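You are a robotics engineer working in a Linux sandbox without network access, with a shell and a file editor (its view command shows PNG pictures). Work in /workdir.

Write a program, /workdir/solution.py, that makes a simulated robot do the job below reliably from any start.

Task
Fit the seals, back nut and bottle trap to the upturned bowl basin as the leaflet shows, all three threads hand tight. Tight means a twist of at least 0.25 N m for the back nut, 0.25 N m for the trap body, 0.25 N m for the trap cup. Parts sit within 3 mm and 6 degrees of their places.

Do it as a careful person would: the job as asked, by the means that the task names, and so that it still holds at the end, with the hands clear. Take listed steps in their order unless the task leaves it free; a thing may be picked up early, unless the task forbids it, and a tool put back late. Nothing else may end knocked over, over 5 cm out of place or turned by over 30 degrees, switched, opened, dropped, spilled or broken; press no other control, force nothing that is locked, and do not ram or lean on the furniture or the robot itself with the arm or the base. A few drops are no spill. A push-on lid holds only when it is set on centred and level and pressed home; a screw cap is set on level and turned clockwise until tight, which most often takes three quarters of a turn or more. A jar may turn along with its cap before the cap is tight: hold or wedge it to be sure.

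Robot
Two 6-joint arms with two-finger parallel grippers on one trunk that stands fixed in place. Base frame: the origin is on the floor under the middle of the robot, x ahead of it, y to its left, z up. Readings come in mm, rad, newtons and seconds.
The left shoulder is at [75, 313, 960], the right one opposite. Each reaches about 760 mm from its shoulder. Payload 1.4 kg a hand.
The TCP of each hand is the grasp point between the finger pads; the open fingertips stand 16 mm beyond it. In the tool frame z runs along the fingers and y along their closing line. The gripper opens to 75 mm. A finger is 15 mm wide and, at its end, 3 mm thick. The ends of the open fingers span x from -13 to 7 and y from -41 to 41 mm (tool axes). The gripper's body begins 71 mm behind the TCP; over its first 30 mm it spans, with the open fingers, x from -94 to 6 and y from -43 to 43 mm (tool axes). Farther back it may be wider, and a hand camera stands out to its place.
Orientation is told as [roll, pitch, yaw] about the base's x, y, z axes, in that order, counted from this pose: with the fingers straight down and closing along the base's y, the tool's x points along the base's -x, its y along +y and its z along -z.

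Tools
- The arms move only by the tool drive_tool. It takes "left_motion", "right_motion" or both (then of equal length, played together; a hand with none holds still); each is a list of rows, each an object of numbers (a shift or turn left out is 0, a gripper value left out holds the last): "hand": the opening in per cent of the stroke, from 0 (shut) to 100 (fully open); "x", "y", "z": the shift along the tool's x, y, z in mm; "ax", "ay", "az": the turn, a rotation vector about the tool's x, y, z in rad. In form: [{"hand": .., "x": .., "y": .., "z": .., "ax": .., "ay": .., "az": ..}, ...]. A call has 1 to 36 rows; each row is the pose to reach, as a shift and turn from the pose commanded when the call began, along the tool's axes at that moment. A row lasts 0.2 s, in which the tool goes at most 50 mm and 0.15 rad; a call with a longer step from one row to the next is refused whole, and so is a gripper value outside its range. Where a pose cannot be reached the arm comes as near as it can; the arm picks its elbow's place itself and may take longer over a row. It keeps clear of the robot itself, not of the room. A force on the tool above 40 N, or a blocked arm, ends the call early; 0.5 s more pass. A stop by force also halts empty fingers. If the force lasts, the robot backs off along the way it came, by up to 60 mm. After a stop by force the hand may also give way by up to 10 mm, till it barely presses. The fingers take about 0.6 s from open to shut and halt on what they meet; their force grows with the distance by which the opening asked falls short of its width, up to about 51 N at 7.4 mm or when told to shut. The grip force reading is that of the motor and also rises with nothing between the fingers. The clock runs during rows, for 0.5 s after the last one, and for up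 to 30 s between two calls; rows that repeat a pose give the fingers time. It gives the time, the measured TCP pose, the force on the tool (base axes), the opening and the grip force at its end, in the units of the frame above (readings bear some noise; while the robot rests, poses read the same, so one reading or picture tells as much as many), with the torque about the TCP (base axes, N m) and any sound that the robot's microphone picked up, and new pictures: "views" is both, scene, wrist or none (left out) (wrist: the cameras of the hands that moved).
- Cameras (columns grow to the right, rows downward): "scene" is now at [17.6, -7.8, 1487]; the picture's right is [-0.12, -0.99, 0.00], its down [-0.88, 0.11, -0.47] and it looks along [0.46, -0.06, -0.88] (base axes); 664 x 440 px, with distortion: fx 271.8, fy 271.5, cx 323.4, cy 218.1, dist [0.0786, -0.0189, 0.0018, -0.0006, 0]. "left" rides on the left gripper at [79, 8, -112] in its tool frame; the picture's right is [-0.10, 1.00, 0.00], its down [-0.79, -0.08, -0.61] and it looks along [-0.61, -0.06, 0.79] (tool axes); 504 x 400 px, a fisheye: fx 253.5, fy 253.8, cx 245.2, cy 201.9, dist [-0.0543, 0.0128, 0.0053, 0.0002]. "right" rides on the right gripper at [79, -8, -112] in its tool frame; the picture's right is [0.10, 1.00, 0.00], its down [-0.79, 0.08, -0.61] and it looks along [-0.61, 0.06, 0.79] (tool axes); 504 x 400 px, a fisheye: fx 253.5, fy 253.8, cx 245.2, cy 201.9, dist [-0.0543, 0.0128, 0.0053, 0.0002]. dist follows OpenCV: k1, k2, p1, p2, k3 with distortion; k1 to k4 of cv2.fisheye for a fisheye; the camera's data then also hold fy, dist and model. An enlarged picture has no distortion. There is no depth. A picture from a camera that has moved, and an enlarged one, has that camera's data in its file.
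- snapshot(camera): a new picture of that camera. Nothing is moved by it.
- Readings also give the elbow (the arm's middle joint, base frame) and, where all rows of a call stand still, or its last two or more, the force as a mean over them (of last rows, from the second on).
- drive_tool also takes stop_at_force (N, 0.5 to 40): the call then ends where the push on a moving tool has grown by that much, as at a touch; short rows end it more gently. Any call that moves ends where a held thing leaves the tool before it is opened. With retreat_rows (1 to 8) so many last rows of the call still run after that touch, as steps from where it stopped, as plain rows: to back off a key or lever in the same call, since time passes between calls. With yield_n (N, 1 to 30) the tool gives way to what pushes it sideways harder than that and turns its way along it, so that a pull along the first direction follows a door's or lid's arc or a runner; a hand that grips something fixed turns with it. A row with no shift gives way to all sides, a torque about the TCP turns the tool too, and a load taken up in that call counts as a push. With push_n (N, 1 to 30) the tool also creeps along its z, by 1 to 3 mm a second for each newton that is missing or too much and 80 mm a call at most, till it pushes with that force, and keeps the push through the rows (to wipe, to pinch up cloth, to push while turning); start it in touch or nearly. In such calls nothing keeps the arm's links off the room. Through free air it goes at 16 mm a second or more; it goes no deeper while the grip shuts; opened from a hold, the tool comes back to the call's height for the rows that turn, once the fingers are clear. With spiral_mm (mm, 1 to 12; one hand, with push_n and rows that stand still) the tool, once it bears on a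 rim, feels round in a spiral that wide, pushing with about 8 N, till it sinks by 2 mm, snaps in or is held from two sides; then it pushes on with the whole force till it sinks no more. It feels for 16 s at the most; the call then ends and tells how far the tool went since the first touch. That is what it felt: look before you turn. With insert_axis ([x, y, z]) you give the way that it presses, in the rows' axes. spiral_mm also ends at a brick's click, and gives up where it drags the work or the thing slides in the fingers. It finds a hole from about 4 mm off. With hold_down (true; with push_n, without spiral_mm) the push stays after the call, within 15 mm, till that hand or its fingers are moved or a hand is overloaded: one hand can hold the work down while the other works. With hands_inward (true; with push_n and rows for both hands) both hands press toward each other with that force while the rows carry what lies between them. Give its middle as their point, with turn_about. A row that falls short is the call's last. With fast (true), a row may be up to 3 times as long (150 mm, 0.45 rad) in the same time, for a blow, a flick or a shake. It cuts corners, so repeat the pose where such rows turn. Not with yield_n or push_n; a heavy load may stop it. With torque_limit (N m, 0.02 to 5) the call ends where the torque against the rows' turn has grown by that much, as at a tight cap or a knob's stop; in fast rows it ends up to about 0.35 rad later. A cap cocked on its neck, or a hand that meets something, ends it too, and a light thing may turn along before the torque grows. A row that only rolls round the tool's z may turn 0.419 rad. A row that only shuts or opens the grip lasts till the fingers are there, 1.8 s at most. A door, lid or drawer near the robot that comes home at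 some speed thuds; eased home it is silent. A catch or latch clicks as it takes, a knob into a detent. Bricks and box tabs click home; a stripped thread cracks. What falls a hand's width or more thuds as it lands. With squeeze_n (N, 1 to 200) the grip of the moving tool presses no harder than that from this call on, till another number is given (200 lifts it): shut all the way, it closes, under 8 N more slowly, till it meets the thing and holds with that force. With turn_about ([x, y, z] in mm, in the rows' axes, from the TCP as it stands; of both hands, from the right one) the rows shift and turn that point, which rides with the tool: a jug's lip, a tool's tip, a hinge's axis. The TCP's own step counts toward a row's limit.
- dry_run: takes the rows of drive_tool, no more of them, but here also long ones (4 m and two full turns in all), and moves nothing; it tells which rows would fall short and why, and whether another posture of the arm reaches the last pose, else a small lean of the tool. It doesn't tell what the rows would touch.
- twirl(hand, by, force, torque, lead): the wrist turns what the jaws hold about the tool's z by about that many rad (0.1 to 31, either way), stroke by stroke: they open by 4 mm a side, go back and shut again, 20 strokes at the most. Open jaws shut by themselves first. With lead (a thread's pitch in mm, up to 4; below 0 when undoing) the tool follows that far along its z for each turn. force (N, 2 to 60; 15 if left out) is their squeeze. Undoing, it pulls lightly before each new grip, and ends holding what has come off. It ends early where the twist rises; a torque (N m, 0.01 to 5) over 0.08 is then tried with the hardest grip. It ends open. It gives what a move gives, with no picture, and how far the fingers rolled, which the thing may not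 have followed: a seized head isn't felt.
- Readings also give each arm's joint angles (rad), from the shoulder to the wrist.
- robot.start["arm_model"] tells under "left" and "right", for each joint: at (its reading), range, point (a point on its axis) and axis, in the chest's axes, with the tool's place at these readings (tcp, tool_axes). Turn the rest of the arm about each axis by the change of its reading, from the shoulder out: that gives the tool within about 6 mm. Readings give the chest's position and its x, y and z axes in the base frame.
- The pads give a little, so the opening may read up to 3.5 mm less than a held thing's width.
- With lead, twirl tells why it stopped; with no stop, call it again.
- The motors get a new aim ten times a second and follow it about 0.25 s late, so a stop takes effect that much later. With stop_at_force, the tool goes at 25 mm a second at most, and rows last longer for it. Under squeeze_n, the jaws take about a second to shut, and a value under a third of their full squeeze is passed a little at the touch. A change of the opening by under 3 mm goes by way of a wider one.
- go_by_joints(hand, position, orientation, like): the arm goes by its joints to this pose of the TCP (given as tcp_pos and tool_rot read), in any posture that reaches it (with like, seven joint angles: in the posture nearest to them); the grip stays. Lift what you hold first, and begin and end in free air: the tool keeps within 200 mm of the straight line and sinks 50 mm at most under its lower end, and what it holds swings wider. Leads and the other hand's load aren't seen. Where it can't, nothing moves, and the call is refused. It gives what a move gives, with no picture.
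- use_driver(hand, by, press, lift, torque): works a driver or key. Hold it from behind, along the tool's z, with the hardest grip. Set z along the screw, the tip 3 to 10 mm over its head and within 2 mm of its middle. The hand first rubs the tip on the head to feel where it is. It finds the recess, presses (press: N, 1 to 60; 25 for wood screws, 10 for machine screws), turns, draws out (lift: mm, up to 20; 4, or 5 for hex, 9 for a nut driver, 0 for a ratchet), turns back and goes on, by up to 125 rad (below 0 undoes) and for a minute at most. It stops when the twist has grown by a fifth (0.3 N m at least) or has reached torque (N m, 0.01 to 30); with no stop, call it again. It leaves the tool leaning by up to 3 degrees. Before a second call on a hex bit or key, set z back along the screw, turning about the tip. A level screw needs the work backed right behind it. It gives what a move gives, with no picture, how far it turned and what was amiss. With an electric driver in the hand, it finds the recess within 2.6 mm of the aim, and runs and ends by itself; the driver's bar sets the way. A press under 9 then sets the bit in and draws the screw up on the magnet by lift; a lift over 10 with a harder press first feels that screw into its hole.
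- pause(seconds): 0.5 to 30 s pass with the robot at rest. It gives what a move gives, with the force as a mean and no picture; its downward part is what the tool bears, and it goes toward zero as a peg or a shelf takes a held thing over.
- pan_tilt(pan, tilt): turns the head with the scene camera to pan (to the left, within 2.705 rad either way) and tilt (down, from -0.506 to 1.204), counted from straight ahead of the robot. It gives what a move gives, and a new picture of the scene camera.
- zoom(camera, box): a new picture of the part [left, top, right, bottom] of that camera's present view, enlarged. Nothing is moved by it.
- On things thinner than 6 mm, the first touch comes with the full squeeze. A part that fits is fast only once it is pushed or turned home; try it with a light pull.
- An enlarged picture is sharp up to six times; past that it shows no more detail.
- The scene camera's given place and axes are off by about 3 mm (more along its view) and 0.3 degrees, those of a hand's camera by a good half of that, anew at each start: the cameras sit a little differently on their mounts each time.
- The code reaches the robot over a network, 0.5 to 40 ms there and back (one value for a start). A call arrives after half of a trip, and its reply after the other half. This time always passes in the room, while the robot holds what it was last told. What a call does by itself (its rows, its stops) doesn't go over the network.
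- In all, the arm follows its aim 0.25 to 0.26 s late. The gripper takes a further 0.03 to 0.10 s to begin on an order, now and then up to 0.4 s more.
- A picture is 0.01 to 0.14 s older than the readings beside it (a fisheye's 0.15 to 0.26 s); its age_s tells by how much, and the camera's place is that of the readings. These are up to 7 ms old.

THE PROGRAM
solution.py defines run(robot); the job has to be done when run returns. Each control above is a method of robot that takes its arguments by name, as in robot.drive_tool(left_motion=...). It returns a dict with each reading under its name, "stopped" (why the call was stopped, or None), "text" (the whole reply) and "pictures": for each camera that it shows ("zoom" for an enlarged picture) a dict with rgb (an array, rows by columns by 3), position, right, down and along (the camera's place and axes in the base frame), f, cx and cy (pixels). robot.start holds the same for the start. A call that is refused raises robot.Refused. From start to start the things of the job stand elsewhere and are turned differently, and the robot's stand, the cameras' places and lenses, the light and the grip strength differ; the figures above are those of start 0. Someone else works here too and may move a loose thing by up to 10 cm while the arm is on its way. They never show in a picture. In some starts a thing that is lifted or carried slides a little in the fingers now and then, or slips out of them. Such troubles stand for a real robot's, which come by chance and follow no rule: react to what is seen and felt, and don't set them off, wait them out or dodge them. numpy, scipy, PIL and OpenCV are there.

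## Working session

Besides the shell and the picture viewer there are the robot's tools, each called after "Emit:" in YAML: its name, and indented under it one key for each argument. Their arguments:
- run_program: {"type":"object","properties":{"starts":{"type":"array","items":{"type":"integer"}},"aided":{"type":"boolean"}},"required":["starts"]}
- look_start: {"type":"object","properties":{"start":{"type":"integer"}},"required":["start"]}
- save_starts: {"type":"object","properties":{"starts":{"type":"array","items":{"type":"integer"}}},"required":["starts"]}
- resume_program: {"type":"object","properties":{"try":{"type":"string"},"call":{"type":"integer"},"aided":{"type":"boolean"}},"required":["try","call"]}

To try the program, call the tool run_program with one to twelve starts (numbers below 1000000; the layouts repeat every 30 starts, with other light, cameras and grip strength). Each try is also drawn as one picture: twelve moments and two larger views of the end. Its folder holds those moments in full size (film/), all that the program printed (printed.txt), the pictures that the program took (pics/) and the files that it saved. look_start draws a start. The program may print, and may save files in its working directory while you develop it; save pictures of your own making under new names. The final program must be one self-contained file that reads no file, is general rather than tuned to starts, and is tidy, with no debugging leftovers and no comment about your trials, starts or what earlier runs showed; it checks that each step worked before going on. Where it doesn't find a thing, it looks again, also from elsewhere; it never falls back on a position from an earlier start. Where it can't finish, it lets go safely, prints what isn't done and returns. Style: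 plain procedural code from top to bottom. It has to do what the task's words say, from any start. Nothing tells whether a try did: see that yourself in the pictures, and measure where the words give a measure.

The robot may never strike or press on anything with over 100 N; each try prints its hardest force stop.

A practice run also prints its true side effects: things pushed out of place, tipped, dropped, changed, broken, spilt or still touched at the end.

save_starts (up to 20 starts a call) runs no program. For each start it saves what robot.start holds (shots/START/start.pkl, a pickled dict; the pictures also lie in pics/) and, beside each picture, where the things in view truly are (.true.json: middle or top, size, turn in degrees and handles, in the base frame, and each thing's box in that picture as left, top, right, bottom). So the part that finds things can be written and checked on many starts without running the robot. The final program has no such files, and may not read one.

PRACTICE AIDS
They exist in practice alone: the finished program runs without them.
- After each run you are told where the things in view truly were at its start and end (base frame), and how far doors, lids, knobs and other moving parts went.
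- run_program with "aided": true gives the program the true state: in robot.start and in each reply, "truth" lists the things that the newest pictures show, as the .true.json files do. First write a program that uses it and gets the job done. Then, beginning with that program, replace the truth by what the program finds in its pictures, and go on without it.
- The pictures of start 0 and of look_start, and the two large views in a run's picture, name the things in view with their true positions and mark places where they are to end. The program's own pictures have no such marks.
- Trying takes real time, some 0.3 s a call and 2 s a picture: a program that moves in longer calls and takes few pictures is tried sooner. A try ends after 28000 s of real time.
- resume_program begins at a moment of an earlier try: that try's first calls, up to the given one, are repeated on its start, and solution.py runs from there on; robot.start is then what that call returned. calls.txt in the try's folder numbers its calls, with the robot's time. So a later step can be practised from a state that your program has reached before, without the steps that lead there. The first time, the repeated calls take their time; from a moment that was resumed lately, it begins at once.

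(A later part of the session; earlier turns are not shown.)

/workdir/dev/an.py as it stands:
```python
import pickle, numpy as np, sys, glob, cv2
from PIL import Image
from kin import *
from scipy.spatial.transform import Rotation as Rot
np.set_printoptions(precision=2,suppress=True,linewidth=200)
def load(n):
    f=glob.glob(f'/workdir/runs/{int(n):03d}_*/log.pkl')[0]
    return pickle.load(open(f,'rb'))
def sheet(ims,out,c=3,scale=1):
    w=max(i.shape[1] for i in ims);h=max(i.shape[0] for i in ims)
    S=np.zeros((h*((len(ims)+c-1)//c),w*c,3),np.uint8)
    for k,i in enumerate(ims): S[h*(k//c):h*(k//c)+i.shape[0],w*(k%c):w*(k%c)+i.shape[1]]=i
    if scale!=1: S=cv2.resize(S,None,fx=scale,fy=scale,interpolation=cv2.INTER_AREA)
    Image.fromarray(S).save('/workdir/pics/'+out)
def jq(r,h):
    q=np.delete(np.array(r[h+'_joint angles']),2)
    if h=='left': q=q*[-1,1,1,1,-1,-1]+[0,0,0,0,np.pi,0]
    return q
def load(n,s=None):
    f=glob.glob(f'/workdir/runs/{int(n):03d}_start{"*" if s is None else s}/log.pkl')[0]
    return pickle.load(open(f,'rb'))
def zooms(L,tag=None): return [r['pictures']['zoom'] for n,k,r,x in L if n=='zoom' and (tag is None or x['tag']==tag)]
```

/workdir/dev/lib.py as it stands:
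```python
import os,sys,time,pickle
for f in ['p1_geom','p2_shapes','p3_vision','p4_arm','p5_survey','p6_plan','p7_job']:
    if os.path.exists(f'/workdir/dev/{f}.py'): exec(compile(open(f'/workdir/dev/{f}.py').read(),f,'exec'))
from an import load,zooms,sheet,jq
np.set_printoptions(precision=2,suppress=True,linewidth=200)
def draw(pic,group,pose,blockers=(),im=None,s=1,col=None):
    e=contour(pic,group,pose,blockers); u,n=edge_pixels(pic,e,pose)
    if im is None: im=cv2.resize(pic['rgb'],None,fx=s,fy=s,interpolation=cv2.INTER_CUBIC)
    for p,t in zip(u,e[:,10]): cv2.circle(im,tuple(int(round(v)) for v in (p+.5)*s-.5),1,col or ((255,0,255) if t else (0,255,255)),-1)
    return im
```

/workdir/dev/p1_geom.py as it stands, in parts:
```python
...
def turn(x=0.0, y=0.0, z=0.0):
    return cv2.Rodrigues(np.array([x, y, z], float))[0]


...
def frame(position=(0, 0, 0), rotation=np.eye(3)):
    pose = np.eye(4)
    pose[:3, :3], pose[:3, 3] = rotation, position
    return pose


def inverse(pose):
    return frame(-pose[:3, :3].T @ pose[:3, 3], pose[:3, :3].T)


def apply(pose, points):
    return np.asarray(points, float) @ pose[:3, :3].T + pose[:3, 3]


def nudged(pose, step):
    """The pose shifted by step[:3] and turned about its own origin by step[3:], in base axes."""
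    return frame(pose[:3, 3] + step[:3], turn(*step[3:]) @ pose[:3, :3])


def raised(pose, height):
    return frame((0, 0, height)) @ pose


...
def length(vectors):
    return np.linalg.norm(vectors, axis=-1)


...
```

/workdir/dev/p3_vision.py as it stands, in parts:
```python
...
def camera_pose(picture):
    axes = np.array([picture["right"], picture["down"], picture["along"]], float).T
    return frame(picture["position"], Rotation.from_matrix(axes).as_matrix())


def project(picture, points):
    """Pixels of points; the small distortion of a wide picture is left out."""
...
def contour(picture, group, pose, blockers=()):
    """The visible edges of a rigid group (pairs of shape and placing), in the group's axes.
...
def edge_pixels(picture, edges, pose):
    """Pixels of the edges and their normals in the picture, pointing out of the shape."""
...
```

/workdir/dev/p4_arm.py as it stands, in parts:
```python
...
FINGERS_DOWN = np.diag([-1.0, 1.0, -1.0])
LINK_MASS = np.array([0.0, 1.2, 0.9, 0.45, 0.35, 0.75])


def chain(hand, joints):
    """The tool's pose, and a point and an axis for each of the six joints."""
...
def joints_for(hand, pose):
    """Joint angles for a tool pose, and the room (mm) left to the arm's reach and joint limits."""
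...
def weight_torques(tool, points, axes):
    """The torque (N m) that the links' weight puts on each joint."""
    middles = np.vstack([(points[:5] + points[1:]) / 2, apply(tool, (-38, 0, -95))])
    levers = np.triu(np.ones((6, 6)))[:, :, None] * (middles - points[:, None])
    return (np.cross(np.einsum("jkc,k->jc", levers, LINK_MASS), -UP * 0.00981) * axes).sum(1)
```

```bash
cd /workdir/dev; cat > k1.py <<'EOF'
from lib import *
for s in [0,3,7,17,18,20,23,29]:
  L=load(7,s)
  for h in ('right','left'):
    E=[];TT=[];W=[]
    for n,k,r,x in L:
        if n=='drive_tool' and h+'_motion' in k:
            q=jq(r,h); T,P,A=chain(h,q); qc=joints_for(h,frame(*x['cmd'][h]))[0]
            F=np.array(r[h+'_force']); M=np.array(r[h+'_ft_torque'])
            tau=(np.cross(A,(T[:3,3]-P)/1000)@F+A@M)
            E.append(qc-q); TT.append(tau); W.append(weight_torques(T,P,A))
    E=np.array(E);TT=np.array(TT);W=np.array(W)
    K=[np.polyfit(E[:,j],-TT[:,j],1) for j in range(6)]
    print(s,h,'K',np.array(K)[:,0],'b',np.array(K)[:,1],'res',np.array([np.std(-TT[:,j]-np.polyval(K[j],E[:,j])) for j in range(6)]))
    Ed=np.degrees(E)
    print('     lag+',np.array([np.median(Ed[Ed[:,j]>0.25,j]) for j in range(6)]),'lag-',np.array([np.median(Ed[Ed[:,j]<-0.25,j]) for j in range(6)]))
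EOF
python3 k1.py 2>/dev/null
```

```text
0 right K [ 24.78 -31.86 106.91 -78.46  -3.91  11.25] b [-0.29 -0.67 -0.31 -0.54  0.06 -0.04] res [0.77 0.59 0.96 1.02 0.24 0.18]
     lag+ [0.51 1.12 1.02 0.72 0.77 0.74] lag- [-0.41 -1.5  -0.99 -1.08 -0.81 -0.73]
0 left K [ 54.3  -35.41  92.43 -77.02  -9.33  16.65] b [-0.03 -0.06  0.5   0.01 -0.05  0.02] res [0.69 0.63 1.09 1.26 0.27 0.14]
     lag+ [0.44 1.37 0.74 0.99 0.82 0.82] lag- [-0.39 -1.47 -1.33 -0.95 -0.72 -0.62]
3 right K [-14.84 -36.2   98.46 -84.97   7.71   9.87] b [-0.1  -0.51  0.25 -0.12  0.01 -0.01] res [0.66 0.61 1.12 0.88 0.2  0.21]
     lag+ [0.34 1.43 0.65 1.07 0.72 0.9 ] lag- [-0.37 -1.56 -1.47 -0.87 -0.76 -0.66]
3 left K [ 79.42 -33.17  91.01 -36.29  -9.92  10.41] b [ 0.12 -0.28  0.31 -0.39 -0.05 -0.01] res [0.37 0.5  1.24 1.48 0.19 0.16]
     lag+ [0.4  1.39 0.79 1.11 0.53 0.51] lag- [-0.43 -1.1  -1.05 -1.11 -0.82 -0.56]
7 right K [ 15.77 -38.24  89.49 -79.08   1.69  16.94] b [-0.22 -0.36  0.11 -0.3   0.08 -0.05] res [0.69 0.5  1.33 1.32 0.18 0.14]
     lag+ [0.35 1.31 0.84 0.94 0.74 0.54] lag- [-0.34 -1.57 -1.09 -0.84 -0.48 -0.56]
7 left K [ -1.17 -21.66 118.81 -29.25   3.46   6.6 ] b [ 0.02 -0.38  0.19 -0.16 -0.02  0.06] res [0.49 0.98 1.05 1.53 0.23 0.15]
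     lag+ [0.37 1.08 0.61 0.85 0.81 0.92] lag- [-0.41 -1.27 -1.15 -1.04 -0.7  -0.83]
17 right K [  7.51 -29.37 114.08 -65.56   2.76  10.98] b [-0.34 -0.42 -0.19 -0.43  0.13 -0.05] res [0.72 0.54 0.87 1.16 0.22 0.18]
     lag+ [0.39 1.19 0.95 0.87 0.77 0.85] lag- [-0.37 -1.54 -1.01 -1.12 -0.73 -0.63]
17 left K [ 16.13 -28.39  82.6  -59.65  -5.42  12.03] b [-0.24 -0.08 -0.06 -0.48  0.07 -0.02] res [0.66 0.58 1.13 1.26 0.25 0.17]
     lag+ [0.29 1.27 0.7  0.87 0.83 0.66] lag- [-0.34 -0.79 -1.3  -0.83 -0.95 -0.62]
18 right K [ 14.79 -40.48 109.69 -71.74   2.11  11.18] b [-0.07 -0.2   0.06 -0.53  0.03  0.04] res [0.81 0.53 0.78 1.04 0.27 0.19]
     lag+ [0.47 1.27 0.81 1.1  0.66 0.54] lag- [-0.37 -0.84 -1.27 -0.84 -0.9  -0.59]
18 left K [ 25.05 -41.46 131.9  -58.05  -1.67   9.06] b [ 0.04 -0.29  0.3  -0.32 -0.05  0.05] res [0.47 0.32 0.47 1.31 0.22 0.13]
     lag+ [0.31 1.11 0.74 0.94 0.75 0.74] lag- [-0.36 -1.28 -1.16 -1.05 -0.78 -0.63]
20 right K [  4.14 -27.24 105.56 -64.9    1.63  10.27] b [-0.2  -0.33 -0.03 -0.48  0.05 -0.03] res [1.   0.69 0.55 0.93 0.28 0.21]
     lag+ [0.38 1.07 0.91 1.01 0.84 0.78] lag- [-0.36 -1.62 -1.25 -1.06 -0.85 -0.78]
20 left K [ 34.11 -14.18  83.96 -22.89  -3.34   8.87] b [-0.05 -0.16 -0.09 -0.23 -0.   -0.  ] res [0.44 0.43 0.75 1.15 0.23 0.13]
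     lag+ [0.4  1.13 1.01 0.83 0.53 0.68] lag- [-0.32 -1.37 -0.95 -1.33 -0.79 -0.68]
23 right K [  18.75  -29.8   118.01 -105.38   -0.27   12.39] b [-0.06 -0.21 -0.11 -0.44  0.05  0.04] res [0.59 0.78 0.81 0.86 0.19 0.18]
     lag+ [0.39 1.17 0.79 0.8  0.57 0.51] lag- [-0.42 -1.39 -1.18 -0.81 -0.65 -0.79]
23 left K [ 31.25 -32.18 102.   -64.69  -7.14  14.45] b [ 0.09 -0.42 -0.22 -0.66 -0.05  0.06] res [0.6  0.57 0.81 1.35 0.27 0.13]
     lag+ [0.36 1.19 0.85 0.61 0.67 0.75] lag- [-0.34 -1.29 -1.05 -0.96 -0.53 -0.81]
29 right K [ -1.39 -28.3  114.81 -56.97   4.03   7.82] b [-0.06 -0.63 -0.23 -0.68 -0.01  0.02] res [0.57 0.96 0.93 1.44 0.26 0.17]
     lag+ [0.33 1.35 0.81 1.01 0.79 0.74] lag- [-0.32 -1.35 -1.23 -0.96 -0.91 -0.75]
29 left K [-0.59  2.08 -2.83  1.1  -0.07  0.23] b [ 0.11  0.09  0.49  0.11 -0.08  0.04] res [0.29 0.79 1.86 1.48 0.14 0.14]
     lag+ [4.62 1.11 1.01 1.19 1.11 0.92] lag- [-0.33 -1.6  -1.47 -0.99 -0.82 -0.63]
```

```bash
cd /workdir/dev; python3 - <<'EOF'
import pickle,numpy as np
for s in range(0,30,3):
    st=pickle.load(open(f'../shots/{s}/start.pkl','rb'))
    print(s,st['chest position'],np.round(st['chest axes'][0],4),st['left_tcp_pos'],st['right_tcp_pos'],st['right_gripper_width'])
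print(st.keys()); print(st['arm_model']['right'])
EOF
grep -n "" ../runs/007_start0/calls.txt | head -8; sed -n 1,12p ../runs/007_start0/printed.txt
```

```text
0 [-0.0, -0.0, 960.0] [ 1.e+00 -4.e-04  0.e+00] [234.1, 493.9, 993.0] [265.8, -69.1, 977.3] 75.1
3 [-0.0, -0.1, 960.0] [ 1.e+00 -4.e-04  0.e+00] [296.6, 155.6, 975.8] [317.8, -101.9, 976.9] 75.3
6 [0.2, -0.0, 960.1] [ 1.e+00 -4.e-04  0.e+00] [286.5, 427.3, 973.5] [279.0, -183.1, 1016.9] 75.1
9 [0.3, -0.1, 960.1] [ 1.e+00 -4.e-04  0.e+00] [273.4, 447.0, 974.5] [248.6, -474.7, 1004.7] 74.9
12 [0.1, -0.0, 959.9] [ 1.e+00 -4.e-04  0.e+00] [263.9, 460.6, 1016.3] [304.5, -133.6, 1008.3] 75.0
15 [-0.0, -0.0, 960.0] [1. 0. 0.] [308.7, 124.1, 976.9] [314.6, -106.3, 977.4] 74.9
18 [0.1, -0.1, 960.1] [ 1.e+00 -4.e-04  0.e+00] [323.5, 226.4, 976.2] [266.4, -56.2, 976.6] 75.1
21 [0.1, -0.1, 960.0] [ 1.e+00 -4.e-04  0.e+00] [286.3, 172.5, 1020.9] [308.8, -121.0, 977.3] 75.1
24 [-0.1, -0.0, 959.8] [ 1.e+00 -4.e-04  0.e+00] [310.3, 119.7, 977.3] [247.3, -112.8, 1029.8] 75.1
27 [-0.0, 0.0, 960.0] [ 1.e+00 -4.e-04  0.e+00] [238.8, 487.7, 993.6] [281.0, -431.4, 975.3] 74.8
dict_keys(['stopped', 'text', 't', 'left_tcp_pos', 'left_tool_rot', 'left_force', 'left_ft_torque', 'left_gripper_width', 'left_finger_force', 'left_joint angles', 'left_elbow', 'right_tcp_pos', 'right_tool_rot', 'right_force', 'right_ft_torque', 'right_gripper_width', 'right_finger_force', 'right_joint angles', 'right_elbow', 'chest position', 'chest axes', 'head pan, tilt', 'pictures', 'arm_model'])
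{'at': [-0.45571, 0.10053, 0.0, 1.74149, 1.31057, 1.57952, -0.44855], 'range': [[-2.58309, 3.01942], [-1.53589, 2.05949], [0.0, 0.0], [0.03491, 3.05433], [-1.53589, 1.53589], [0.03491, 3.10669], [-2.05949, 2.05949]], 'point': [[60.0, -300.0, -40.9], [78.0, -308.8, 0.0], [78.0, -308.8, 0.0], [101.8, -320.4, 262.7], [328.2, -431.4, 254.8], [362.9, -448.4, 180.4], [326.9, -431.2, 145.6]], 'axis': [[0.0, 0.0, 1.0], [0.44, 0.898, 0.0], [0.0, 0.0, 0.0], [0.44, 0.898, 0.0], [0.44, 0.898, 0.0], [-0.8979, 0.44, 0.0109], [-0.0136, -0.0031, -0.9999]], 'slides': [False, False, False, False, False, False, False], 'tcp': [281.2, -431.2, 15.2], 'tool_axes': [[-0.9999, 0.0071, 0.0136], [0.0071, 1.0, -0.0032], [-0.0136, -0.0031, -0.9999]]}
1:1 0.9 s go_by_joints
2:2 2.7 s go_by_joints
3:3 3.8 s pan_tilt
4:4 3.9 s zoom
5:5 3.9 s zoom
6:6 4.0 s zoom
7:7 4.1 s zoom
8:8 4.1 s zoom
```

View /workdir/start0/pics/000_right.png

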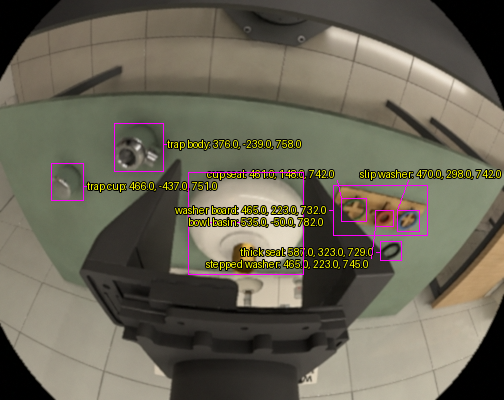

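```bash
cd /workdir/dev; cat > p5_motion.py <<'EOF'
# ---------------------------------------------------------------- moving an arm

PLAY = np.array([0.22, 0.05, 0.0, 0.28, 0.18, 0.23]) * DEG
FRICTION_LAG = np.array([[-0.38, -1.3, -1.05, -0.8, -0.7, -0.65], [0.38, 1.25, 0.8, 0.8, 0.7, 0.65]]) * DEG
# Doubts about an arm: joint zeros, joint sag per N m, the foot's place, the camera's place.
ARM_DOUBT = np.r_[np.array([1.0, 1.5, 1.8, 2.0, 1.4, 1.8, 0, 0.15, 0.5, 1.0, 0.7, 0]) * DEG, 4, 4, 4, 1.2, 1.2, 1.2]


def new_arm(robot, hand):
    """All that is known of one arm; terms correct its readings and are learnt as it looks."""
    rotation = Rotation.from_euler("xyz", robot.start[hand + "_tool_rot"]).as_matrix() @ FINGERS_DOWN
    tool = frame(robot.start[hand + "_tcp_pos"], rotation)
    lens = robot.start["pictures"][hand]
    joints = joints_for(hand, tool)[0]
    arm = {"robot": robot, "hand": hand, "lens": lens, "mount": inverse(tool) @ camera_pose(lens),
           "aim": joints, "read": joints, "slack": np.zeros(6), "lag": FRICTION_LAG.copy(),
           "terms": np.zeros(18), "doubt": np.diag(ARM_DOUBT ** 2), "adrift": True}
    take_readings(arm, robot.start)
    return arm


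def take_readings(arm, reply):
    read = np.delete(np.array(reply[arm["hand"] + "_joint angles"], float), 2)
    if arm["hand"] == "left":
        read = read * [-1, 1, 1, 1, -1, -1] + [0, 0, 0, 0, math.pi, 0]
    arm["slack"] = np.clip(arm["slack"] - (read - arm["read"]), -PLAY, PLAY)
    arm["read"], arm["opening"] = read, reply[arm["hand"] + "_gripper_width"]
    arm["reply"] = reply


def bend(arm, joints, terms):
    """How far the joints truly stand from their readings."""
    return terms[:6] + terms[6:12] * (weight_torques(*chain(arm["hand"], joints)) - MEAN_TORQUES)


def joints_now(arm, terms=None):
    return arm["read"] + arm["slack"] + bend(arm, arm["read"], arm["terms"] if terms is None else terms)


def tool_now(arm, terms=None):
    terms = arm["terms"] if terms is None else terms
    return frame(terms[12:15]) @ chain(arm["hand"], joints_now(arm, terms))[0]


def camera_now(arm, terms=None):
    terms = arm["terms"] if terms is None else terms
    return tool_now(arm, terms) @ frame(terms[15:18]) @ arm["mount"]


def joints_at(arm, pose):
    return joints_for(arm["hand"], frame(-arm["terms"][12:15]) @ pose)[0]


def anchor_aim(arm):
    """Give the arm an absolute aim where it stands, as rows only count from the last one."""
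    tool = chain(arm["hand"], arm["read"])[0]
    angles = Rotation.from_matrix(tool[:3, :3] @ FINGERS_DOWN).as_euler("xyz")
    arm["aim"] = arm["read"]
    try:
        take_readings(arm, arm["robot"].go_by_joints(hand=arm["hand"], position=tool[:3, 3].tolist(),
                                                     orientation=angles.tolist()))
        arm["adrift"] = False
    except arm["robot"].Refused:
        pass


def send(arm, aims, grip=None, **options):
    """Play a list of joint aims as rows; gives the reason if the robot stopped early."""
    poses, last = [], arm["aim"]
    for aim in aims:
        step = gap(chain(arm["hand"], last)[0], chain(arm["hand"], aim)[0])
        count = int(max(length(step[:3]) / 42, length(step[3:]) / 0.13, abs(aim - last).max() / 0.2)) + 1
        poses += list(np.linspace(last, aim, count + 1)[1:])
        last = aim
    for first in range(0, len(poses), 36):
        back, rows = inverse(chain(arm["hand"], arm["aim"])[0]), []
        for aim in poses[first:first + 36]:
            step = gap(np.eye(4), back @ chain(arm["hand"], aim)[0])
            rows.append(dict(zip(("x", "y", "z", "ax", "ay", "az"), step.tolist())))
            if grip is not None:
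                rows[-1]["hand"] = min(100.0, grip / 0.75)
        reply = arm["robot"].drive_tool(**{arm["hand"] + "_motion": rows}, **options)
        arm["aim"] = aim
        take_readings(arm, reply)
        if reply["stopped"]:
            arm["aim"], arm["adrift"] = arm["read"], True
            return reply["stopped"]
    return None


def drive(arm, path, grip=None, rest=1, free=True, still=0.04 * DEG, **options):
    """Run through true joint angles, leading each joint by the lag that its friction causes.

    A free move also learns these lags from where it ends.
    """
    place, aim, aims, ways = joints_now(arm), arm["aim"], [], np.zeros(6)
    for joints in path:
        moving = abs(joints - place) > still
        ways = np.where(moving, np.sign(joints - place), ways)
        lead = np.where(ways > 0, arm["lag"][1], arm["lag"][0]) + ways * PLAY
        if not aims and abs(joints - place).max() > 1.5 * DEG:
            aims.append(np.where(moving, place - bend(arm, place, arm["terms"]) + lead, aim))
        aim = np.where(moving, joints - bend(arm, joints, arm["terms"]) + lead, aim)
        place = np.where(moving, joints, place)
        aims.append(np.clip(aim, JOINT_LOW, JOINT_HIGH))
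    stopped = send(arm, aims + aims[-1:] * rest, grip, **options)
    if free and not stopped:
        short = np.clip(place - joints_now(arm), -0.5 * DEG, 0.5 * DEG)
        arm["lag"] += 0.5 * short * [ways < 0, ways > 0]
        arm["lag"] = np.clip(arm["lag"], FRICTION_LAG - 0.8 * DEG, FRICTION_LAG + 0.8 * DEG)
    return stopped


def line(arm, end, pace=25.0, start=None):
    """Joint angles along the straight line to a tool pose, at most pace (mm) apart."""
    start = tool_now(arm) if start is None else start
    step = gap(start, end)
    count = int(max(length(step[:3]) / pace, length(step[3:]) / (0.005 * pace))) + 1
    return [joints_at(arm, nudged(start, step * share)) for share in np.linspace(0, 1, count + 1)[1:]]


def settle(arm, pose, tolerance=0.8, point=(0, 0, 0)):
    """Edge a point of the tool onto its place in a pose; gives the miss that is left."""
    for attempt in range(7):
        now = tool_now(arm)
        miss = length(apply(pose, point) - apply(now, point))
        if attempt == 6 or (miss < tolerance and length(gap(now, pose)[3:]) < 0.6 * DEG):
            return miss
        drive(arm, [joints_at(arm, pose)], still=0.06 * DEG)


def hand_picture(arm, middle, radius):
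    """An enlarged picture of a place from the hand camera, which it shows where it is believed to be."""
    camera = camera_now(arm)
    placed = {"position": camera[:3, 3], "right": camera[:3, 0], "down": camera[:3, 1], "along": camera[:3, 2]}
    lens = {**arm["lens"], **placed}
    half = lens["f"] * math.atan(radius / length(middle - camera[:3, 3]))
    size = np.array(lens["rgb"].shape[1::-1])
    centre = np.clip(project(lens, middle), half, size - half)
    reply = arm["robot"].zoom(camera=arm["hand"], box=np.r_[centre - half, centre + half].tolist())
    return {**reply["pictures"]["zoom"], **placed}


def learn(arm, seen, firmness, anchor, noise):
    """Correct an arm's terms by the sight of a level thing known to stand within noise (mm) of anchor.

    Gives the thing's pose as the corrected arm sees it.
    """
    local = inverse(camera_now(arm)) @ seen

    def error(terms):
        pose = camera_now(arm, terms) @ local
        return np.r_[pose[:3, 3] - anchor, -pose[1, 2], pose[0, 2]]

    blur = np.linalg.inv(firmness + np.diag([0.01, 0.01, 0.01, 30, 30, 30]))[:5, :5]
    blur += np.diag([noise, noise, noise, 0.3 * DEG, 0.3 * DEG]) ** 2
    miss = error(arm["terms"])
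    slopes = np.array([error(arm["terms"] + 1e-4 * row) - miss for row in np.eye(18)]).T / 1e-4
    gain = arm["doubt"] @ slopes.T @ np.linalg.inv(slopes @ arm["doubt"] @ slopes.T + blur)
    arm["terms"] = arm["terms"] - gain @ miss
    arm["doubt"] = arm["doubt"] - gain @ slopes @ arm["doubt"]
    return camera_now(arm) @ local


EOF
python3 - <<'EOF'
import sys; sys.path.insert(0,'/workdir/dev')
from lib import *
for az,t,p in [(20,30,(535,-100,860)),(0,30,(450,-400,760)),(0,0,(400,-300,760))]:
    T=frame(p,turn(z=az*DEG)@turn(y=-t*DEG)@FINGERS_DOWN); q,room=joints_for('right',T); print(q,room,weight_torques(*chain('right',q)))
EOF
```

```text
[0.4  0.71 1.39 0.52 1.6  0.05] 82.80028036108246 [ 0.   10.58  5.45  0.7  -0.01  0.  ]
[-0.28  0.56  2.12 -0.05  1.43 -0.25] 93.08105922553409 [ 0.    8.08  3.87  0.68  0.05 -0.  ]
[ 0.    0.7   1.8   0.64  1.57 -0.  ] 89.41476617347683 [ 0.    8.85  3.76 -0.04  0.    0.  ]
```

```bash
cd /workdir/dev; python3 - <<'EOF'
s=open('p4_arm.py').read()
s=s.replace("LINK_MASS = np.array([0.0, 1.2, 0.9, 0.45, 0.35, 0.75])\n","LINK_MASS = np.array([0.0, 1.2, 0.9, 0.45, 0.35, 0.75])\nMEAN_TORQUES = np.array([0.0, 9.5, 4.7, 0.5, 0.0, 0.0])\n")
open('p4_arm.py','w').write(s)
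EOF
cat > lib.py <<'EOF'
import os,sys,time,pickle,glob
for f in sorted(glob.glob('/workdir/dev/p[0-9]_*.py')): exec(compile(open(f).read(),f,'exec'))
from an import load,zooms,sheet,jq
np.set_printoptions(precision=2,suppress=True,linewidth=200)
def draw(pic,group,pose,blockers=(),im=None,s=1,col=None):
    e=contour(pic,group,pose,blockers); u,n=edge_pixels(pic,e,pose)
    if im is None: im=cv2.resize(pic['rgb'],None,fx=s,fy=s,interpolation=cv2.INTER_CUBIC)
    for p,t in zip(u,e[:,10]): cv2.circle(im,tuple(int(round(v)) for v in (p+.5)*s-.5),1,col or ((255,0,255) if t else (0,255,255)),-1)
    return im
EOF
cat > p7_plan.py <<'EOF'
# ---------------------------------------------------------------- choosing grips

ORDER = ["thick seal", "slip washer", "back nut", "stepped washer", "trap body", "dip tube", "cup seal", "trap cup"]
# Width between the fingers, and the height of the fingertips over the part's underside.
GRIPS = {"thick seal": (57, 0.5), "slip washer": (57, -3.0), "back nut": (51, 2.0), "stepped washer": (41, 4.5),
         "trap body": (46, 53.0), "dip tube": (29, 47.0), "cup seal": (55, -3.0), "trap cup": (57, 28.0)}
PARKED = {"left": ((230, 500, 990), 30 * DEG), "right": ((230, -500, 990), -30 * DEG)}


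def tool_for(point, bearing, tilt):
    """The tool pose whose fingertips reach down to a point, closing level about its vertical."""
    rotation = turn(z=bearing) @ turn(y=-tilt) @ FINGERS_DOWN
    beyond = 6.5 * max(0.0, 1 - abs(tilt) / (45 * DEG)) * turn(z=bearing)[:, 0]
    corner = rotation @ [7, 0, 16] + beyond if tilt >= 0 else rotation @ [-6, 0, 16] - beyond
    return frame(np.asarray(point) - corner, rotation)


def hand_balls(hand, opening):
    """Balls (x, y, z, radius) that cover a hand, in tool axes."""
    balls = [(86, 9 if hand == "left" else -9, -122, 20), (45, 0, -125, 20), (-44, 0, -130, 36), (-44, 0, -170, 40)]
    balls += [(x, y, -86, 17) for x in (-80, -44, -8) for y in (-42, 0, 42)]
    for z in (16, 3, -10, -27, -44, -62):
        back, thick = (np.interp(z, FINGER[:, 0], FINGER[:, column]) for column in (1, 2))
        balls += [(x, side * (opening / 2 + thick), z, 0) for x in (7, (7 + back) / 2, back) for side in (-1, 1)]
    return np.array(balls, float)


def posts(world, without=()):
    """Upright cylinders (x, y, radius, top) that cover what stands on the table."""
    x, y, z = world["basin"][:3, 3]
    rows = [(x, y, r, z + top) for r, top in ((118, 25), (108, 48), (85, 60), (44, BOSS_TOP))]
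    if "stack" not in without:
        rows.append((x, y, 40, z + stack_top(world)))
    for name, pose in world["loose"].items():
        if name not in without:
            radius = 40 if name == "trap body" else SHAPES[name]["radius"]
            rows.append((pose[0, 3], pose[1, 3], radius, pose[2, 3] + SHAPES[name]["height"]))
    return np.vstack([rows, world["fixtures"]])


def stack_top(world):
    return max([TAIL_TOP] + [pose[2, 3] + SHAPES[name]["height"] for name, pose in world["fitted"].items()])


def clearance(world, hand, joints, balls, cylinders):
    """The least distance from an arm to the cylinders, or from more than its fingers to the table."""
    tool, points, _ = chain(hand, joints)
    links = np.vstack([np.linspace(points[2], points[3], 5), points[4]])
    middles, radii = np.vstack([apply(tool, balls[:, :3]), links]), np.r_[balls[:, 3], [42] * 6]
    aside = length(middles[:, None, :2] - cylinders[:, :2]) - cylinders[:, 2]
    above = middles[:, 2:] - cylinders[:, 3]
    apart = np.hypot(np.maximum(aside, 0), np.maximum(above, 0)) + np.minimum(np.maximum(aside, above), 0)
    return min((apart - radii[:, None]).min(), (middles[:, 2] - radii - world["basin"][2, 3] + 6)[radii > 0].min())


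def ease(world, hand, points, bearing, tilt, balls, cylinders):
    """How well an arm can hold its fingertips at these points; below 0 it cannot."""
    worst = 1.0
    for point in points:
        joints, room = joints_for(hand, tool_for(point, bearing, tilt))
        if room < 8:
            return -1.0
        worst = min(worst, (room - 8) / 30, (clearance(world, hand, joints, balls, cylinders) - 6) / 20)
    return worst if worst < 0 else worst * (1 - 0.15 * abs(joints[5]) - 0.15 * abs(joints[4] - math.pi / 2))


EOF
cat > rec.py <<'EOF'
import pickle, time
np.set_printoptions(precision=2,suppress=True,linewidth=200)
LOG=[]; TRUTH={}; NOTES=[]
class Rec:
    def __init__(s,robot):
        s.r=robot; s.start=robot.start; s.Refused=robot.Refused; LOG.append(('start',{},robot.start,None)); s.see(robot.start)
    def see(s,r):
        for t in r.get('truth',[]): TRUTH[t['name']]=t
    def __getattr__(s,n):
        f=getattr(s.r,n)
        def g(**k):
            r=f(**k); s.see(r); LOG.append((n,k,r,dict(tag=TAG[0]))); return r
        return g
TAG=[None]
def note(kind,**k): NOTES.append(dict(k,kind=kind,call=len(LOG)-1))
def dump():
    pickle.dump(LOG,open('log.pkl','wb')); pickle.dump(NOTES,open('notes.pkl','wb'))
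def run(robot):
    robot=Rec(robot)
    try: main(robot)
    finally: dump()
EOF
cat > build.sh <<'EOF'
#!/bin/bash
# build.sh exp.py : parts + recorder + experiment
cd /workdir/dev; cat p[0-9]_*.py rec.py "$@" > ../solution.py; python3 -m py_compile ../solution.py && echo built
EOF
chmod +x build.sh
cat > e1.py <<'EOF'
def main(robot):
    arms={h:new_arm(robot,h) for h in ('left','right')}
    for h,a in arms.items():
        anchor_aim(a)
        p,b=PARKED[h]; drive(a,line(a,tool_for(p,b,0),45))
    a=arms['right']; rng=np.random.default_rng(0)
    T=tool_for((450,-300,900),0.1,30*DEG)
    drive(a,line(a,T,45))
    for g in (75,55,30,10):
        send(a,[a['aim']]*4,grip=g)
        TAG[0]='fingers'; pic=hand_picture(a,apply(tool_now(a),(0,0,-5)),60); note('fingers',pic=pic,tool=tool_now(a),opening=a['opening'])
    for i in range(14):
        T=tool_for(np.array((500,-150,900))+rng.uniform(-30,30,3),0.3+rng.uniform(-.5,.5),rng.uniform(20,40)*DEG)
        drive(a,line(a,T,30))
        o=[]
        for k in range(5):
            g=gap(tool_now(a),T); o.append(round(float(length(g[:3])),1)); note('settle',i=i,k=k,g=g,dq=joints_at(a,T)-joints_now(a),aim=a['aim'],read=a['read'],lag=a['lag'].copy())
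            drive(a,[joints_at(a,T)],still=0.06*DEG)
        d=[]
        for k in range(1,5):
            T2=raised(T,-5*k); drive(a,[joints_at(a,T2)]); g=gap(tool_now(a),T2); d.append(round(float(length(g[:2])),1)); note('down',i=i,k=k,g=g,dq=joints_at(a,T2)-joints_now(a),aim=a['aim'],read=a['read'])
        print(o,d)
    print(np.degrees(a['lag']),a['reply']['t'])
EOF
./build.sh e1.py
```

```text
built
```

Emit:
run_program:
  starts: [3,7]
  aided: true

```text
start 3: the program ran to its end; ended at 160 s after 153 calls; force stops 0; side effects: none; picture: runs/008_start3/film.png
truly, at the start (base frame, mm): thick seal middle [363.0, 267.0, 729.0], turned 111.0 degrees; slip washer middle [493.0, 230.0, 742.0], turned -90.0 degrees; stepped washer middle [493.0, 155.0, 745.0], turned -90.0 degrees; dip tube middle [531.0, -361.0, 756.0], turned -78.0 degrees; cup seal middle [492.0, 80.0, 742.0], turned -90.0 degrees; back nut middle [623.0, 81.0, 731.0], turned -108.0 degrees; trap body middle [607.0, -295.0, 758.0], turned -173.0 degrees; trap cup middle [463.0, -281.0, 751.0], turned 127.0 degrees; bowl basin middle [535.0, -100.0, 782.0], turned -90.0 degrees; washer board middle [493.0, 155.0, 732.0], turned -90.0 degrees
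truly, at the end (base frame, mm): thick seal middle [363.0, 267.0, 729.0], turned 111.0 degrees; slip washer middle [493.0, 230.0, 742.0], turned -90.0 degrees; stepped washer middle [493.0, 155.0, 745.0], turned -90.0 degrees; dip tube middle [531.0, -361.0, 756.0], turned -78.0 degrees; cup seal middle [492.0, 80.0, 742.0], turned -90.0 degrees; back nut middle [623.0, 81.0, 731.0], turned -108.0 degrees; trap body middle [607.0, -295.0, 758.0], turned -173.0 degrees; trap cup middle [463.0, -281.0, 751.0], turned 127.0 degrees; bowl basin middle [535.0, -100.0, 782.0], turned -90.0 degrees; washer board middle [493.0, 155.0, 732.0], turned -90.0 degrees; leaflet middle [863.0, -46.0, 858.0], turned -85.0 degrees
[4.6, 2.9, 3.5, 1.6, 1.4] [0.3, 0.3, 1.1, 0.8]
[2.6, 3.8, 2.6, 1.6, 2.8] [1.2, 1.2, 1.6, 2.5]
[3.4, 4.9, 4.9, 2.6, 3.2] [2.2, 2.4, 0.3, 1.6]
[4.3, 4.8, 1.7, 3.2, 2.3] [0.9, 1.4, 0.3, 0.8]
[2.1, 1.1, 0.7, 1.8, 1.4] [1.0, 0.6, 0.3, 1.2]
[3.6, 0.2, 1.0, 3.7, 2.2] [0.5, 1.0, 1.2, 0.7]
[3.5, 2.4, 1.7, 1.4, 1.5] [0.7, 0.8, 1.0, 0.2]
[7.5, 1.3, 1.6, 1.3, 1.5] [2.9, 1.5, 1.3, 0.5]
[3.3, 1.6, 1.4, 1.0, 2.1] [2.8, 0.1, 2.2, 0.6]
[1.7, 0.9, 3.3, 4.9, 1.8] [1.5, 0.7, 1.1, 1.0]
[2.8, 4.9, 2.9, 2.9, 2.0] [0.8, 1.0, 1.5, 0.7]
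[2.7, 3.0, 1.3, 4.8, 1.0] [1.9, 1.1, 3.4, 2.8]
[1.9, 1.0, 1.6, 1.3, 1.4] [0.6, 0.5, 0.7, 0.3]
[2.2, 0.8, 0.8, 2.7, 3.0] [0.9, 0.5, 1.4, 1.6]
[[-0.51 -1.35 -1.45 -0.53 -0.62 -0.86]
 [ 0.27  1.29  0.56  1.37  0.55  0.65]] 160.3

start 7: the program ran to its end; ended at 165 s after 153 calls; force stops 0; side effects: none; picture: runs/008_start7/film.png
truly, at the start (base frame, mm): thick seal middle [674.0, 319.0, 729.0], turned 10.0 degrees; slip washer middle [469.0, 308.0, 742.0], turned -86.0 degrees; stepped washer middle [473.0, 233.0, 745.0], turned -86.0 degrees; dip tube middle [364.0, -259.0, 756.0], turned 67.0 degrees; cup seal middle [478.0, 158.0, 742.0], turned -86.0 degrees; back nut middle [376.0, 229.0, 731.0], turned 11.0 degrees; trap body middle [578.0, -234.0, 758.0], turned 170.0 degrees; trap cup middle [571.0, -371.0, 751.0], turned -106.0 degrees; bowl basin middle [535.0, -50.0, 782.0], turned -90.0 degrees; washer board middle [473.0, 233.0, 732.0], turned -86.0 degrees
truly, at the end (base frame, mm): thick seal middle [674.0, 319.0, 729.0], turned 10.0 degrees; slip washer middle [469.0, 308.0, 742.0], turned -86.0 degrees; stepped washer middle [473.0, 233.0, 745.0], turned -86.0 degrees; dip tube middle [364.0, -259.0, 756.0], turned 67.0 degrees; cup seal middle [478.0, 158.0, 742.0], turned -86.0 degrees; back nut middle [376.0, 229.0, 731.0], turned 11.0 degrees; trap body middle [578.0, -234.0, 758.0], turned 170.0 degrees; trap cup middle [571.0, -371.0, 751.0], turned -106.0 degrees; bowl basin middle [535.0, -50.0, 782.0], turned -90.0 degrees; leaflet middle [801.0, 18.0, 858.0], turned -96.0 degrees; washer board middle [473.0, 233.0, 732.0], turned -86.0 degrees
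[3.7, 2.4, 2.0, 0.6, 1.7] [2.1, 0.8, 0.8, 0.5]
[2.7, 0.7, 1.0, 1.4, 1.3] [0.4, 0.5, 0.6, 1.0]
[2.3, 3.0, 4.2, 2.4, 3.2] [1.2, 0.6, 1.0, 0.9]
[3.2, 1.9, 1.7, 1.0, 2.1] [3.0, 0.6, 0.7, 0.2]
[6.5, 1.1, 1.0, 1.7, 2.0] [1.1, 0.2, 0.1, 1.4]
[3.1, 4.7, 2.0, 1.4, 2.6] [1.1, 0.3, 0.4, 0.3]
[3.9, 2.8, 2.3, 2.2, 0.9] [1.8, 0.4, 0.7, 0.3]
[7.1, 2.3, 1.7, 1.3, 1.1] [1.7, 1.0, 1.2, 0.4]
[3.0, 1.3, 4.8, 0.7, 1.8] [1.1, 1.6, 0.8, 1.0]
[1.4, 0.5, 3.6, 2.1, 0.9] [2.1, 1.3, 0.6, 0.7]
[1.9, 1.8, 0.3, 0.9, 2.0] [1.1, 0.3, 1.2, 1.4]
[2.4, 1.7, 1.0, 2.2, 1.9] [0.9, 0.5, 2.4, 0.9]
[2.1, 3.0, 2.3, 1.2, 0.9] [0.9, 1.0, 1.0, 0.9]
[3.9, 2.9, 1.9, 1.4, 2.7] [1.0, 1.0, 1.3, 0.4]
[[-0.43 -1.39 -1.41 -0.61 -0.54 -0.54]
 [ 0.28  1.41  0.36  1.1   0.62  0.66]] 164.9
```

```bash
cd /workdir/dev; cat > t1.py <<'EOF'
from lib import *
N=pickle.load(open('../runs/008_start3/notes.pkl','rb'))
S=[n for n in N if n['kind'] in('settle','down')]
for i in (1,2,3,9):
    print('---',i,'  d_aim | d_read | lag after | err')
    G=[n for n in S if n['i']==i]
    for a,b in zip([None]+G,G):
        print(b['kind'][0],np.degrees(b['aim']-a['aim']) if a else ' '*37,np.degrees(b['read']-a['read']) if a else ' '*37,np.degrees(b['aim']-b['read']),np.degrees(b['dq']))
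EOF
sed -i 's/^np.set_printoptions.*/np.set_printoptions(suppress=True,linewidth=200,formatter={"float":lambda v:"%5.2f"%v})/' lib.py; python3 t1.py
```

```text
--- 1   d_aim | d_read | lag after | err
s                                                                             [-0.26 -0.99 -1.74  1.37 -0.62 -0.88] [ 0.31  0.31 -0.26  0.30  0.09 -0.32]
s [ 1.34  2.54 -0.13  0.15  1.85 -0.16] [ 0.52  0.11 -0.46  0.57  0.40 -0.69] [ 0.57  1.44 -1.41  0.95  0.83 -0.36] [ 0.23  0.30  0.20 -0.27  0.05  0.37]
s [ 0.11  0.15  2.58 -2.98  0.00  1.90] [ 0.29  0.11  0.86 -1.20  0.46  0.80] [ 0.40  1.48  0.31 -0.82  0.37  0.74] [-0.06  0.18 -0.66  0.37 -0.41  0.03]
s [ 0.00  0.09 -2.48  2.84 -1.81  0.00] [ 0.00  0.06 -0.29  0.74 -0.80  0.40] [ 0.40  1.51 -1.88  1.27 -0.64  0.34] [-0.06  0.13 -0.37  0.19  0.04 -0.37]
s [ 0.00  0.06 -0.19  0.09  0.00 -1.72] [ 0.11  0.11 -0.57  0.17 -0.17 -0.69] [ 0.28  1.46 -1.49  1.19 -0.46 -0.69] [-0.17  0.01  0.20  0.02  0.21 -0.15]
d [-1.39  0.27  2.41 -3.81  0.02 -0.07] [-0.57  0.52  0.97 -1.32  0.17 -0.11] [-0.53  1.21 -0.06 -1.30 -0.62 -0.64] [-0.04 -0.24  0.03 -0.29  0.04 -0.03]
d [ 0.00  0.00  1.32 -1.20  0.00  0.00] [-0.11  0.00  0.69 -1.49 -0.06  0.00] [-0.42  1.21  0.58 -1.00 -0.56 -0.64] [ 0.08  0.03  0.12  0.15  0.09 -0.03]
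d [ 1.36  0.45  0.81 -0.97  1.75  0.00] [ 0.52  0.57  0.74 -1.20  0.57  0.00] [ 0.42  1.09  0.65 -0.77  0.62 -0.64] [ 0.00 -0.24  0.12  0.30 -0.12 -0.03]
d [ 0.00  0.20  0.79 -0.89 -1.74  0.00] [ 0.00  0.40  0.17 -0.57 -0.52 -0.11] [ 0.42  0.88  1.27 -1.10 -0.60 -0.53] [ 0.00 -0.33  0.68 -0.17  0.04  0.08]
--- 2   d_aim | d_read | lag after | err
s                                                                             [-0.51  1.05 -1.36  1.60  0.88  0.89] [ 0.01  0.00  0.24  0.41  0.20  0.16]
s [ 0.00  0.00  2.43  0.21  0.10  0.08] [ 0.00  0.00  0.80  0.63  0.40  0.63] [-0.51  1.05  0.27  1.17  0.58  0.34] [ 0.01  0.00 -0.56 -0.22 -0.20 -0.47]
s [ 0.00  0.00 -2.31 -2.96 -1.76 -1.90] [-0.40  0.11 -1.20 -0.80 -0.80 -1.20] [-0.11  0.93 -0.84 -0.99 -0.38 -0.36] [ 0.41 -0.11  0.64  0.02  0.24  0.27]
s [ 1.38 -2.29  2.06  0.00  1.66  1.66] [ 0.92 -0.11  0.46 -0.40  0.57  0.40] [ 0.36 -1.24  0.77 -0.59  0.71  0.91] [-0.07 -0.10  0.18  0.42  0.03  0.27]
s [-1.37 -0.05  0.09  2.85  0.00  0.14] [-0.63  0.00  0.52  0.92  0.11  0.40] [-0.39 -1.29  0.34  1.35  0.60  0.64] [ 0.12 -0.10 -0.33  0.07 -0.09 -0.07]
d [ 1.40  2.52  0.73 -3.91  0.01 -1.70] [ 0.52  0.23  0.40 -1.95 -0.29 -0.74] [ 0.50  0.99  0.67 -0.62  0.90 -0.31] [ 0.05 -0.05  0.16  0.38  0.07  0.22]
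d [ 0.02  0.17  0.95 -0.88  0.03  1.66] [ 0.00  0.52  0.23 -0.40  0.11  0.52] [ 0.52  0.65  1.40 -1.09  0.82  0.83] [ 0.05 -0.38  0.81 -0.28  0.07  0.16]
d [ 0.02 -2.20  1.10 -1.20  0.03  0.08] [ 0.00 -0.11  1.26 -0.86  0.06  0.23] [ 0.54 -1.44  1.24 -1.43  0.79  0.69] [ 0.05 -0.15  0.39 -0.48  0.03 -0.07]
d [ 0.02  2.46  1.02 -1.30  0.00 -1.64] [ 0.29  0.11  1.32 -1.43  0.23 -0.34] [ 0.28  0.90  0.94 -1.30  0.56 -0.61] [-0.24  0.07 -0.10 -0.11 -0.20 -0.07]
--- 3   d_aim | d_read | lag after | err
s                                                                             [-0.10  0.61 -1.29  0.99 -0.78 -1.18] [-0.50 -0.36  0.05 -0.13 -0.31 -0.72]
s [-1.29 -2.33  0.00 -2.93 -0.16 -0.25] [-0.80 -0.46 -0.29 -1.09 -0.34 -0.57] [-0.59 -1.26 -1.00 -0.85 -0.59 -0.86] [-0.14  0.10  0.34  0.40  0.03 -0.15]
s [-0.07  2.16  2.32  2.86  0.00 -0.08] [-0.17  0.06  0.11  1.49 -0.06 -0.40] [-0.48  0.84  1.21  0.52 -0.53 -0.53] [ 0.04  0.10  0.22 -0.53  0.09  0.25]
s [ 0.00  0.05  0.11 -2.66  1.76  1.96] [-0.11  0.00  0.69 -1.09  0.46  0.57] [-0.37  0.89  0.63 -1.05  0.77  0.86] [ 0.15  0.10 -0.47 -0.00 -0.01  0.14]
s [ 1.11  0.05 -2.41  0.00  0.00  0.07] [ 0.40  0.00 -0.40 -0.17  0.40  0.40] [ 0.34  0.94 -1.38 -0.88  0.37  0.52] [ 0.15  0.10 -0.07  0.17 -0.41 -0.26]
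d [ 0.15  0.32  3.02 -1.06 -0.01 -0.13] [ 0.00  0.11  0.63 -0.80 -0.69 -0.69] [ 0.49  1.15  1.01 -1.14  1.05  1.08] [ 0.15  0.25  0.15 -0.09  0.20  0.25]
d [ 0.07  0.36  0.89 -1.10  0.10  0.12] [ 0.11  0.52  0.69 -0.92  0.52  0.40] [ 0.45  0.99  1.21 -1.32  0.63  0.80] [ 0.07 -0.03  0.28 -0.23 -0.24  0.02]
d [ 0.04  0.24  0.93 -1.16 -1.74  0.00] [ 0.06  0.17  1.09 -1.32 -0.52  0.11] [ 0.43  1.06  1.06 -1.17 -0.59  0.69] [ 0.02  0.06 -0.02  0.04 -0.08 -0.09]
d [ 0.00  0.30  0.76 -1.02 -0.04 -1.77] [ 0.00  0.11  1.09 -1.20 -0.29 -0.57] [ 0.43  1.25  0.73 -0.99 -0.34 -0.51] [ 0.02  0.22 -0.34  0.20  0.20  0.02]
--- 9   d_aim | d_read | lag after | err
s                                                                             [ 0.34 -1.35  0.28 -0.55  0.77  0.93] [-0.04  0.09  0.12  0.01  0.14  0.21]
s [ 0.00  3.08  0.06  0.00  0.07  0.11] [ 0.00  0.06  0.46 -0.40  0.06  0.29] [ 0.34  1.67 -0.12 -0.15  0.79  0.76] [-0.04  0.09 -0.34  0.41  0.08 -0.07]
s [ 0.00  0.05 -1.69  2.29  0.04 -1.94] [ 0.00  0.34 -0.06  0.86  0.11 -0.69] [ 0.34  1.37 -1.75  1.28  0.71 -0.50] [-0.04 -0.21 -0.28  0.11 -0.03  0.16]
s [ 0.00 -3.08 -0.14  0.06  0.00  1.91] [ 0.00 -1.15  0.00  0.34  0.00  0.57] [ 0.34 -0.56 -1.89  0.99  0.71  0.83] [-0.04  0.84 -0.28 -0.23 -0.03  0.04]
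s [ 0.00  2.97 -0.14 -2.35  0.00  0.00] [ 0.11  1.32 -0.69 -0.52  0.00  0.11] [ 0.23  1.10 -1.34 -0.84  0.71  0.72] [-0.15 -0.38  0.41 -0.23 -0.03 -0.07]
d [-1.40 -2.66  2.81 -1.19 -1.77 -1.83] [-0.63 -0.11  0.57 -0.92 -0.29 -0.52] [-0.54 -1.45  0.89 -1.11 -0.77 -0.60] [ 0.04 -0.12  0.64 -0.41 -0.11 -0.02]
d [ 0.00  2.98  1.03 -1.25 -0.05  0.00] [ 0.00  0.11  1.32 -1.38 -0.40  0.00] [-0.54  1.42  0.61 -0.99 -0.42 -0.60] [ 0.04  0.13  0.10 -0.08  0.29 -0.02]
d [ 0.00  0.35  0.81 -1.08  1.80  0.00] [ 0.00  0.52  0.69 -0.92  0.92 -0.06] [-0.54  1.25  0.73 -1.16  0.46 -0.54] [ 0.04 -0.10  0.18 -0.21 -0.26  0.04]
d [ 0.00  0.25  0.82 -1.14 -1.66  1.85] [ 0.00  0.29  0.69 -1.09 -0.23  0.74] [-0.54  1.22  0.87 -1.21 -0.96  0.57] [ 0.04 -0.09  0.22 -0.16 -0.26 -0.24]
```

```bash
cd /workdir/dev; cat > e2.py <<'EOF'
def main(robot):
    arms={h:new_arm(robot,h) for h in ('left','right')}
    for h,a in arms.items():
        anchor_aim(a)
        p,b=PARKED[h]; drive(a,line(a,tool_for(p,b,0),45))
    a=arms['right']; rng=np.random.default_rng(int(robot.start['left_tcp_pos'][0]*10))
    for i in range(4):
        T=tool_for(np.array((500,-150,900))+rng.uniform(-30,30,3),0.3+rng.uniform(-.5,.5),rng.uniform(20,40)*DEG)
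        drive(a,line(a,T,30))
        q0=a['read'].copy()
        for k in range(45):
            send(a,[a['read']]) if k==0 else None
            js=[[4,3],[4,3],[0,2],[1],[5,3]][k%5]; n=int(rng.integers(1,4))
            amp=np.zeros(6)
            for j in js:
                s=-np.sign(a['read'][j]-q0[j]+rng.normal()*0.01)
                amp[j]=s*(np.array([.38,1.25,.9,.7,.62,.62])[j]*rng.uniform(.9,1.3)+rng.uniform(0,.7))*DEG
            r0=a['read'].copy()
            send(a,[r0+amp]*n+[r0+np.sign(amp)*0.15*DEG])
            note('pulse',i=i,n=n,amp=amp,d=a['read']-r0,q=r0)
EOF
./build.sh e2.py
```

```text
built
```

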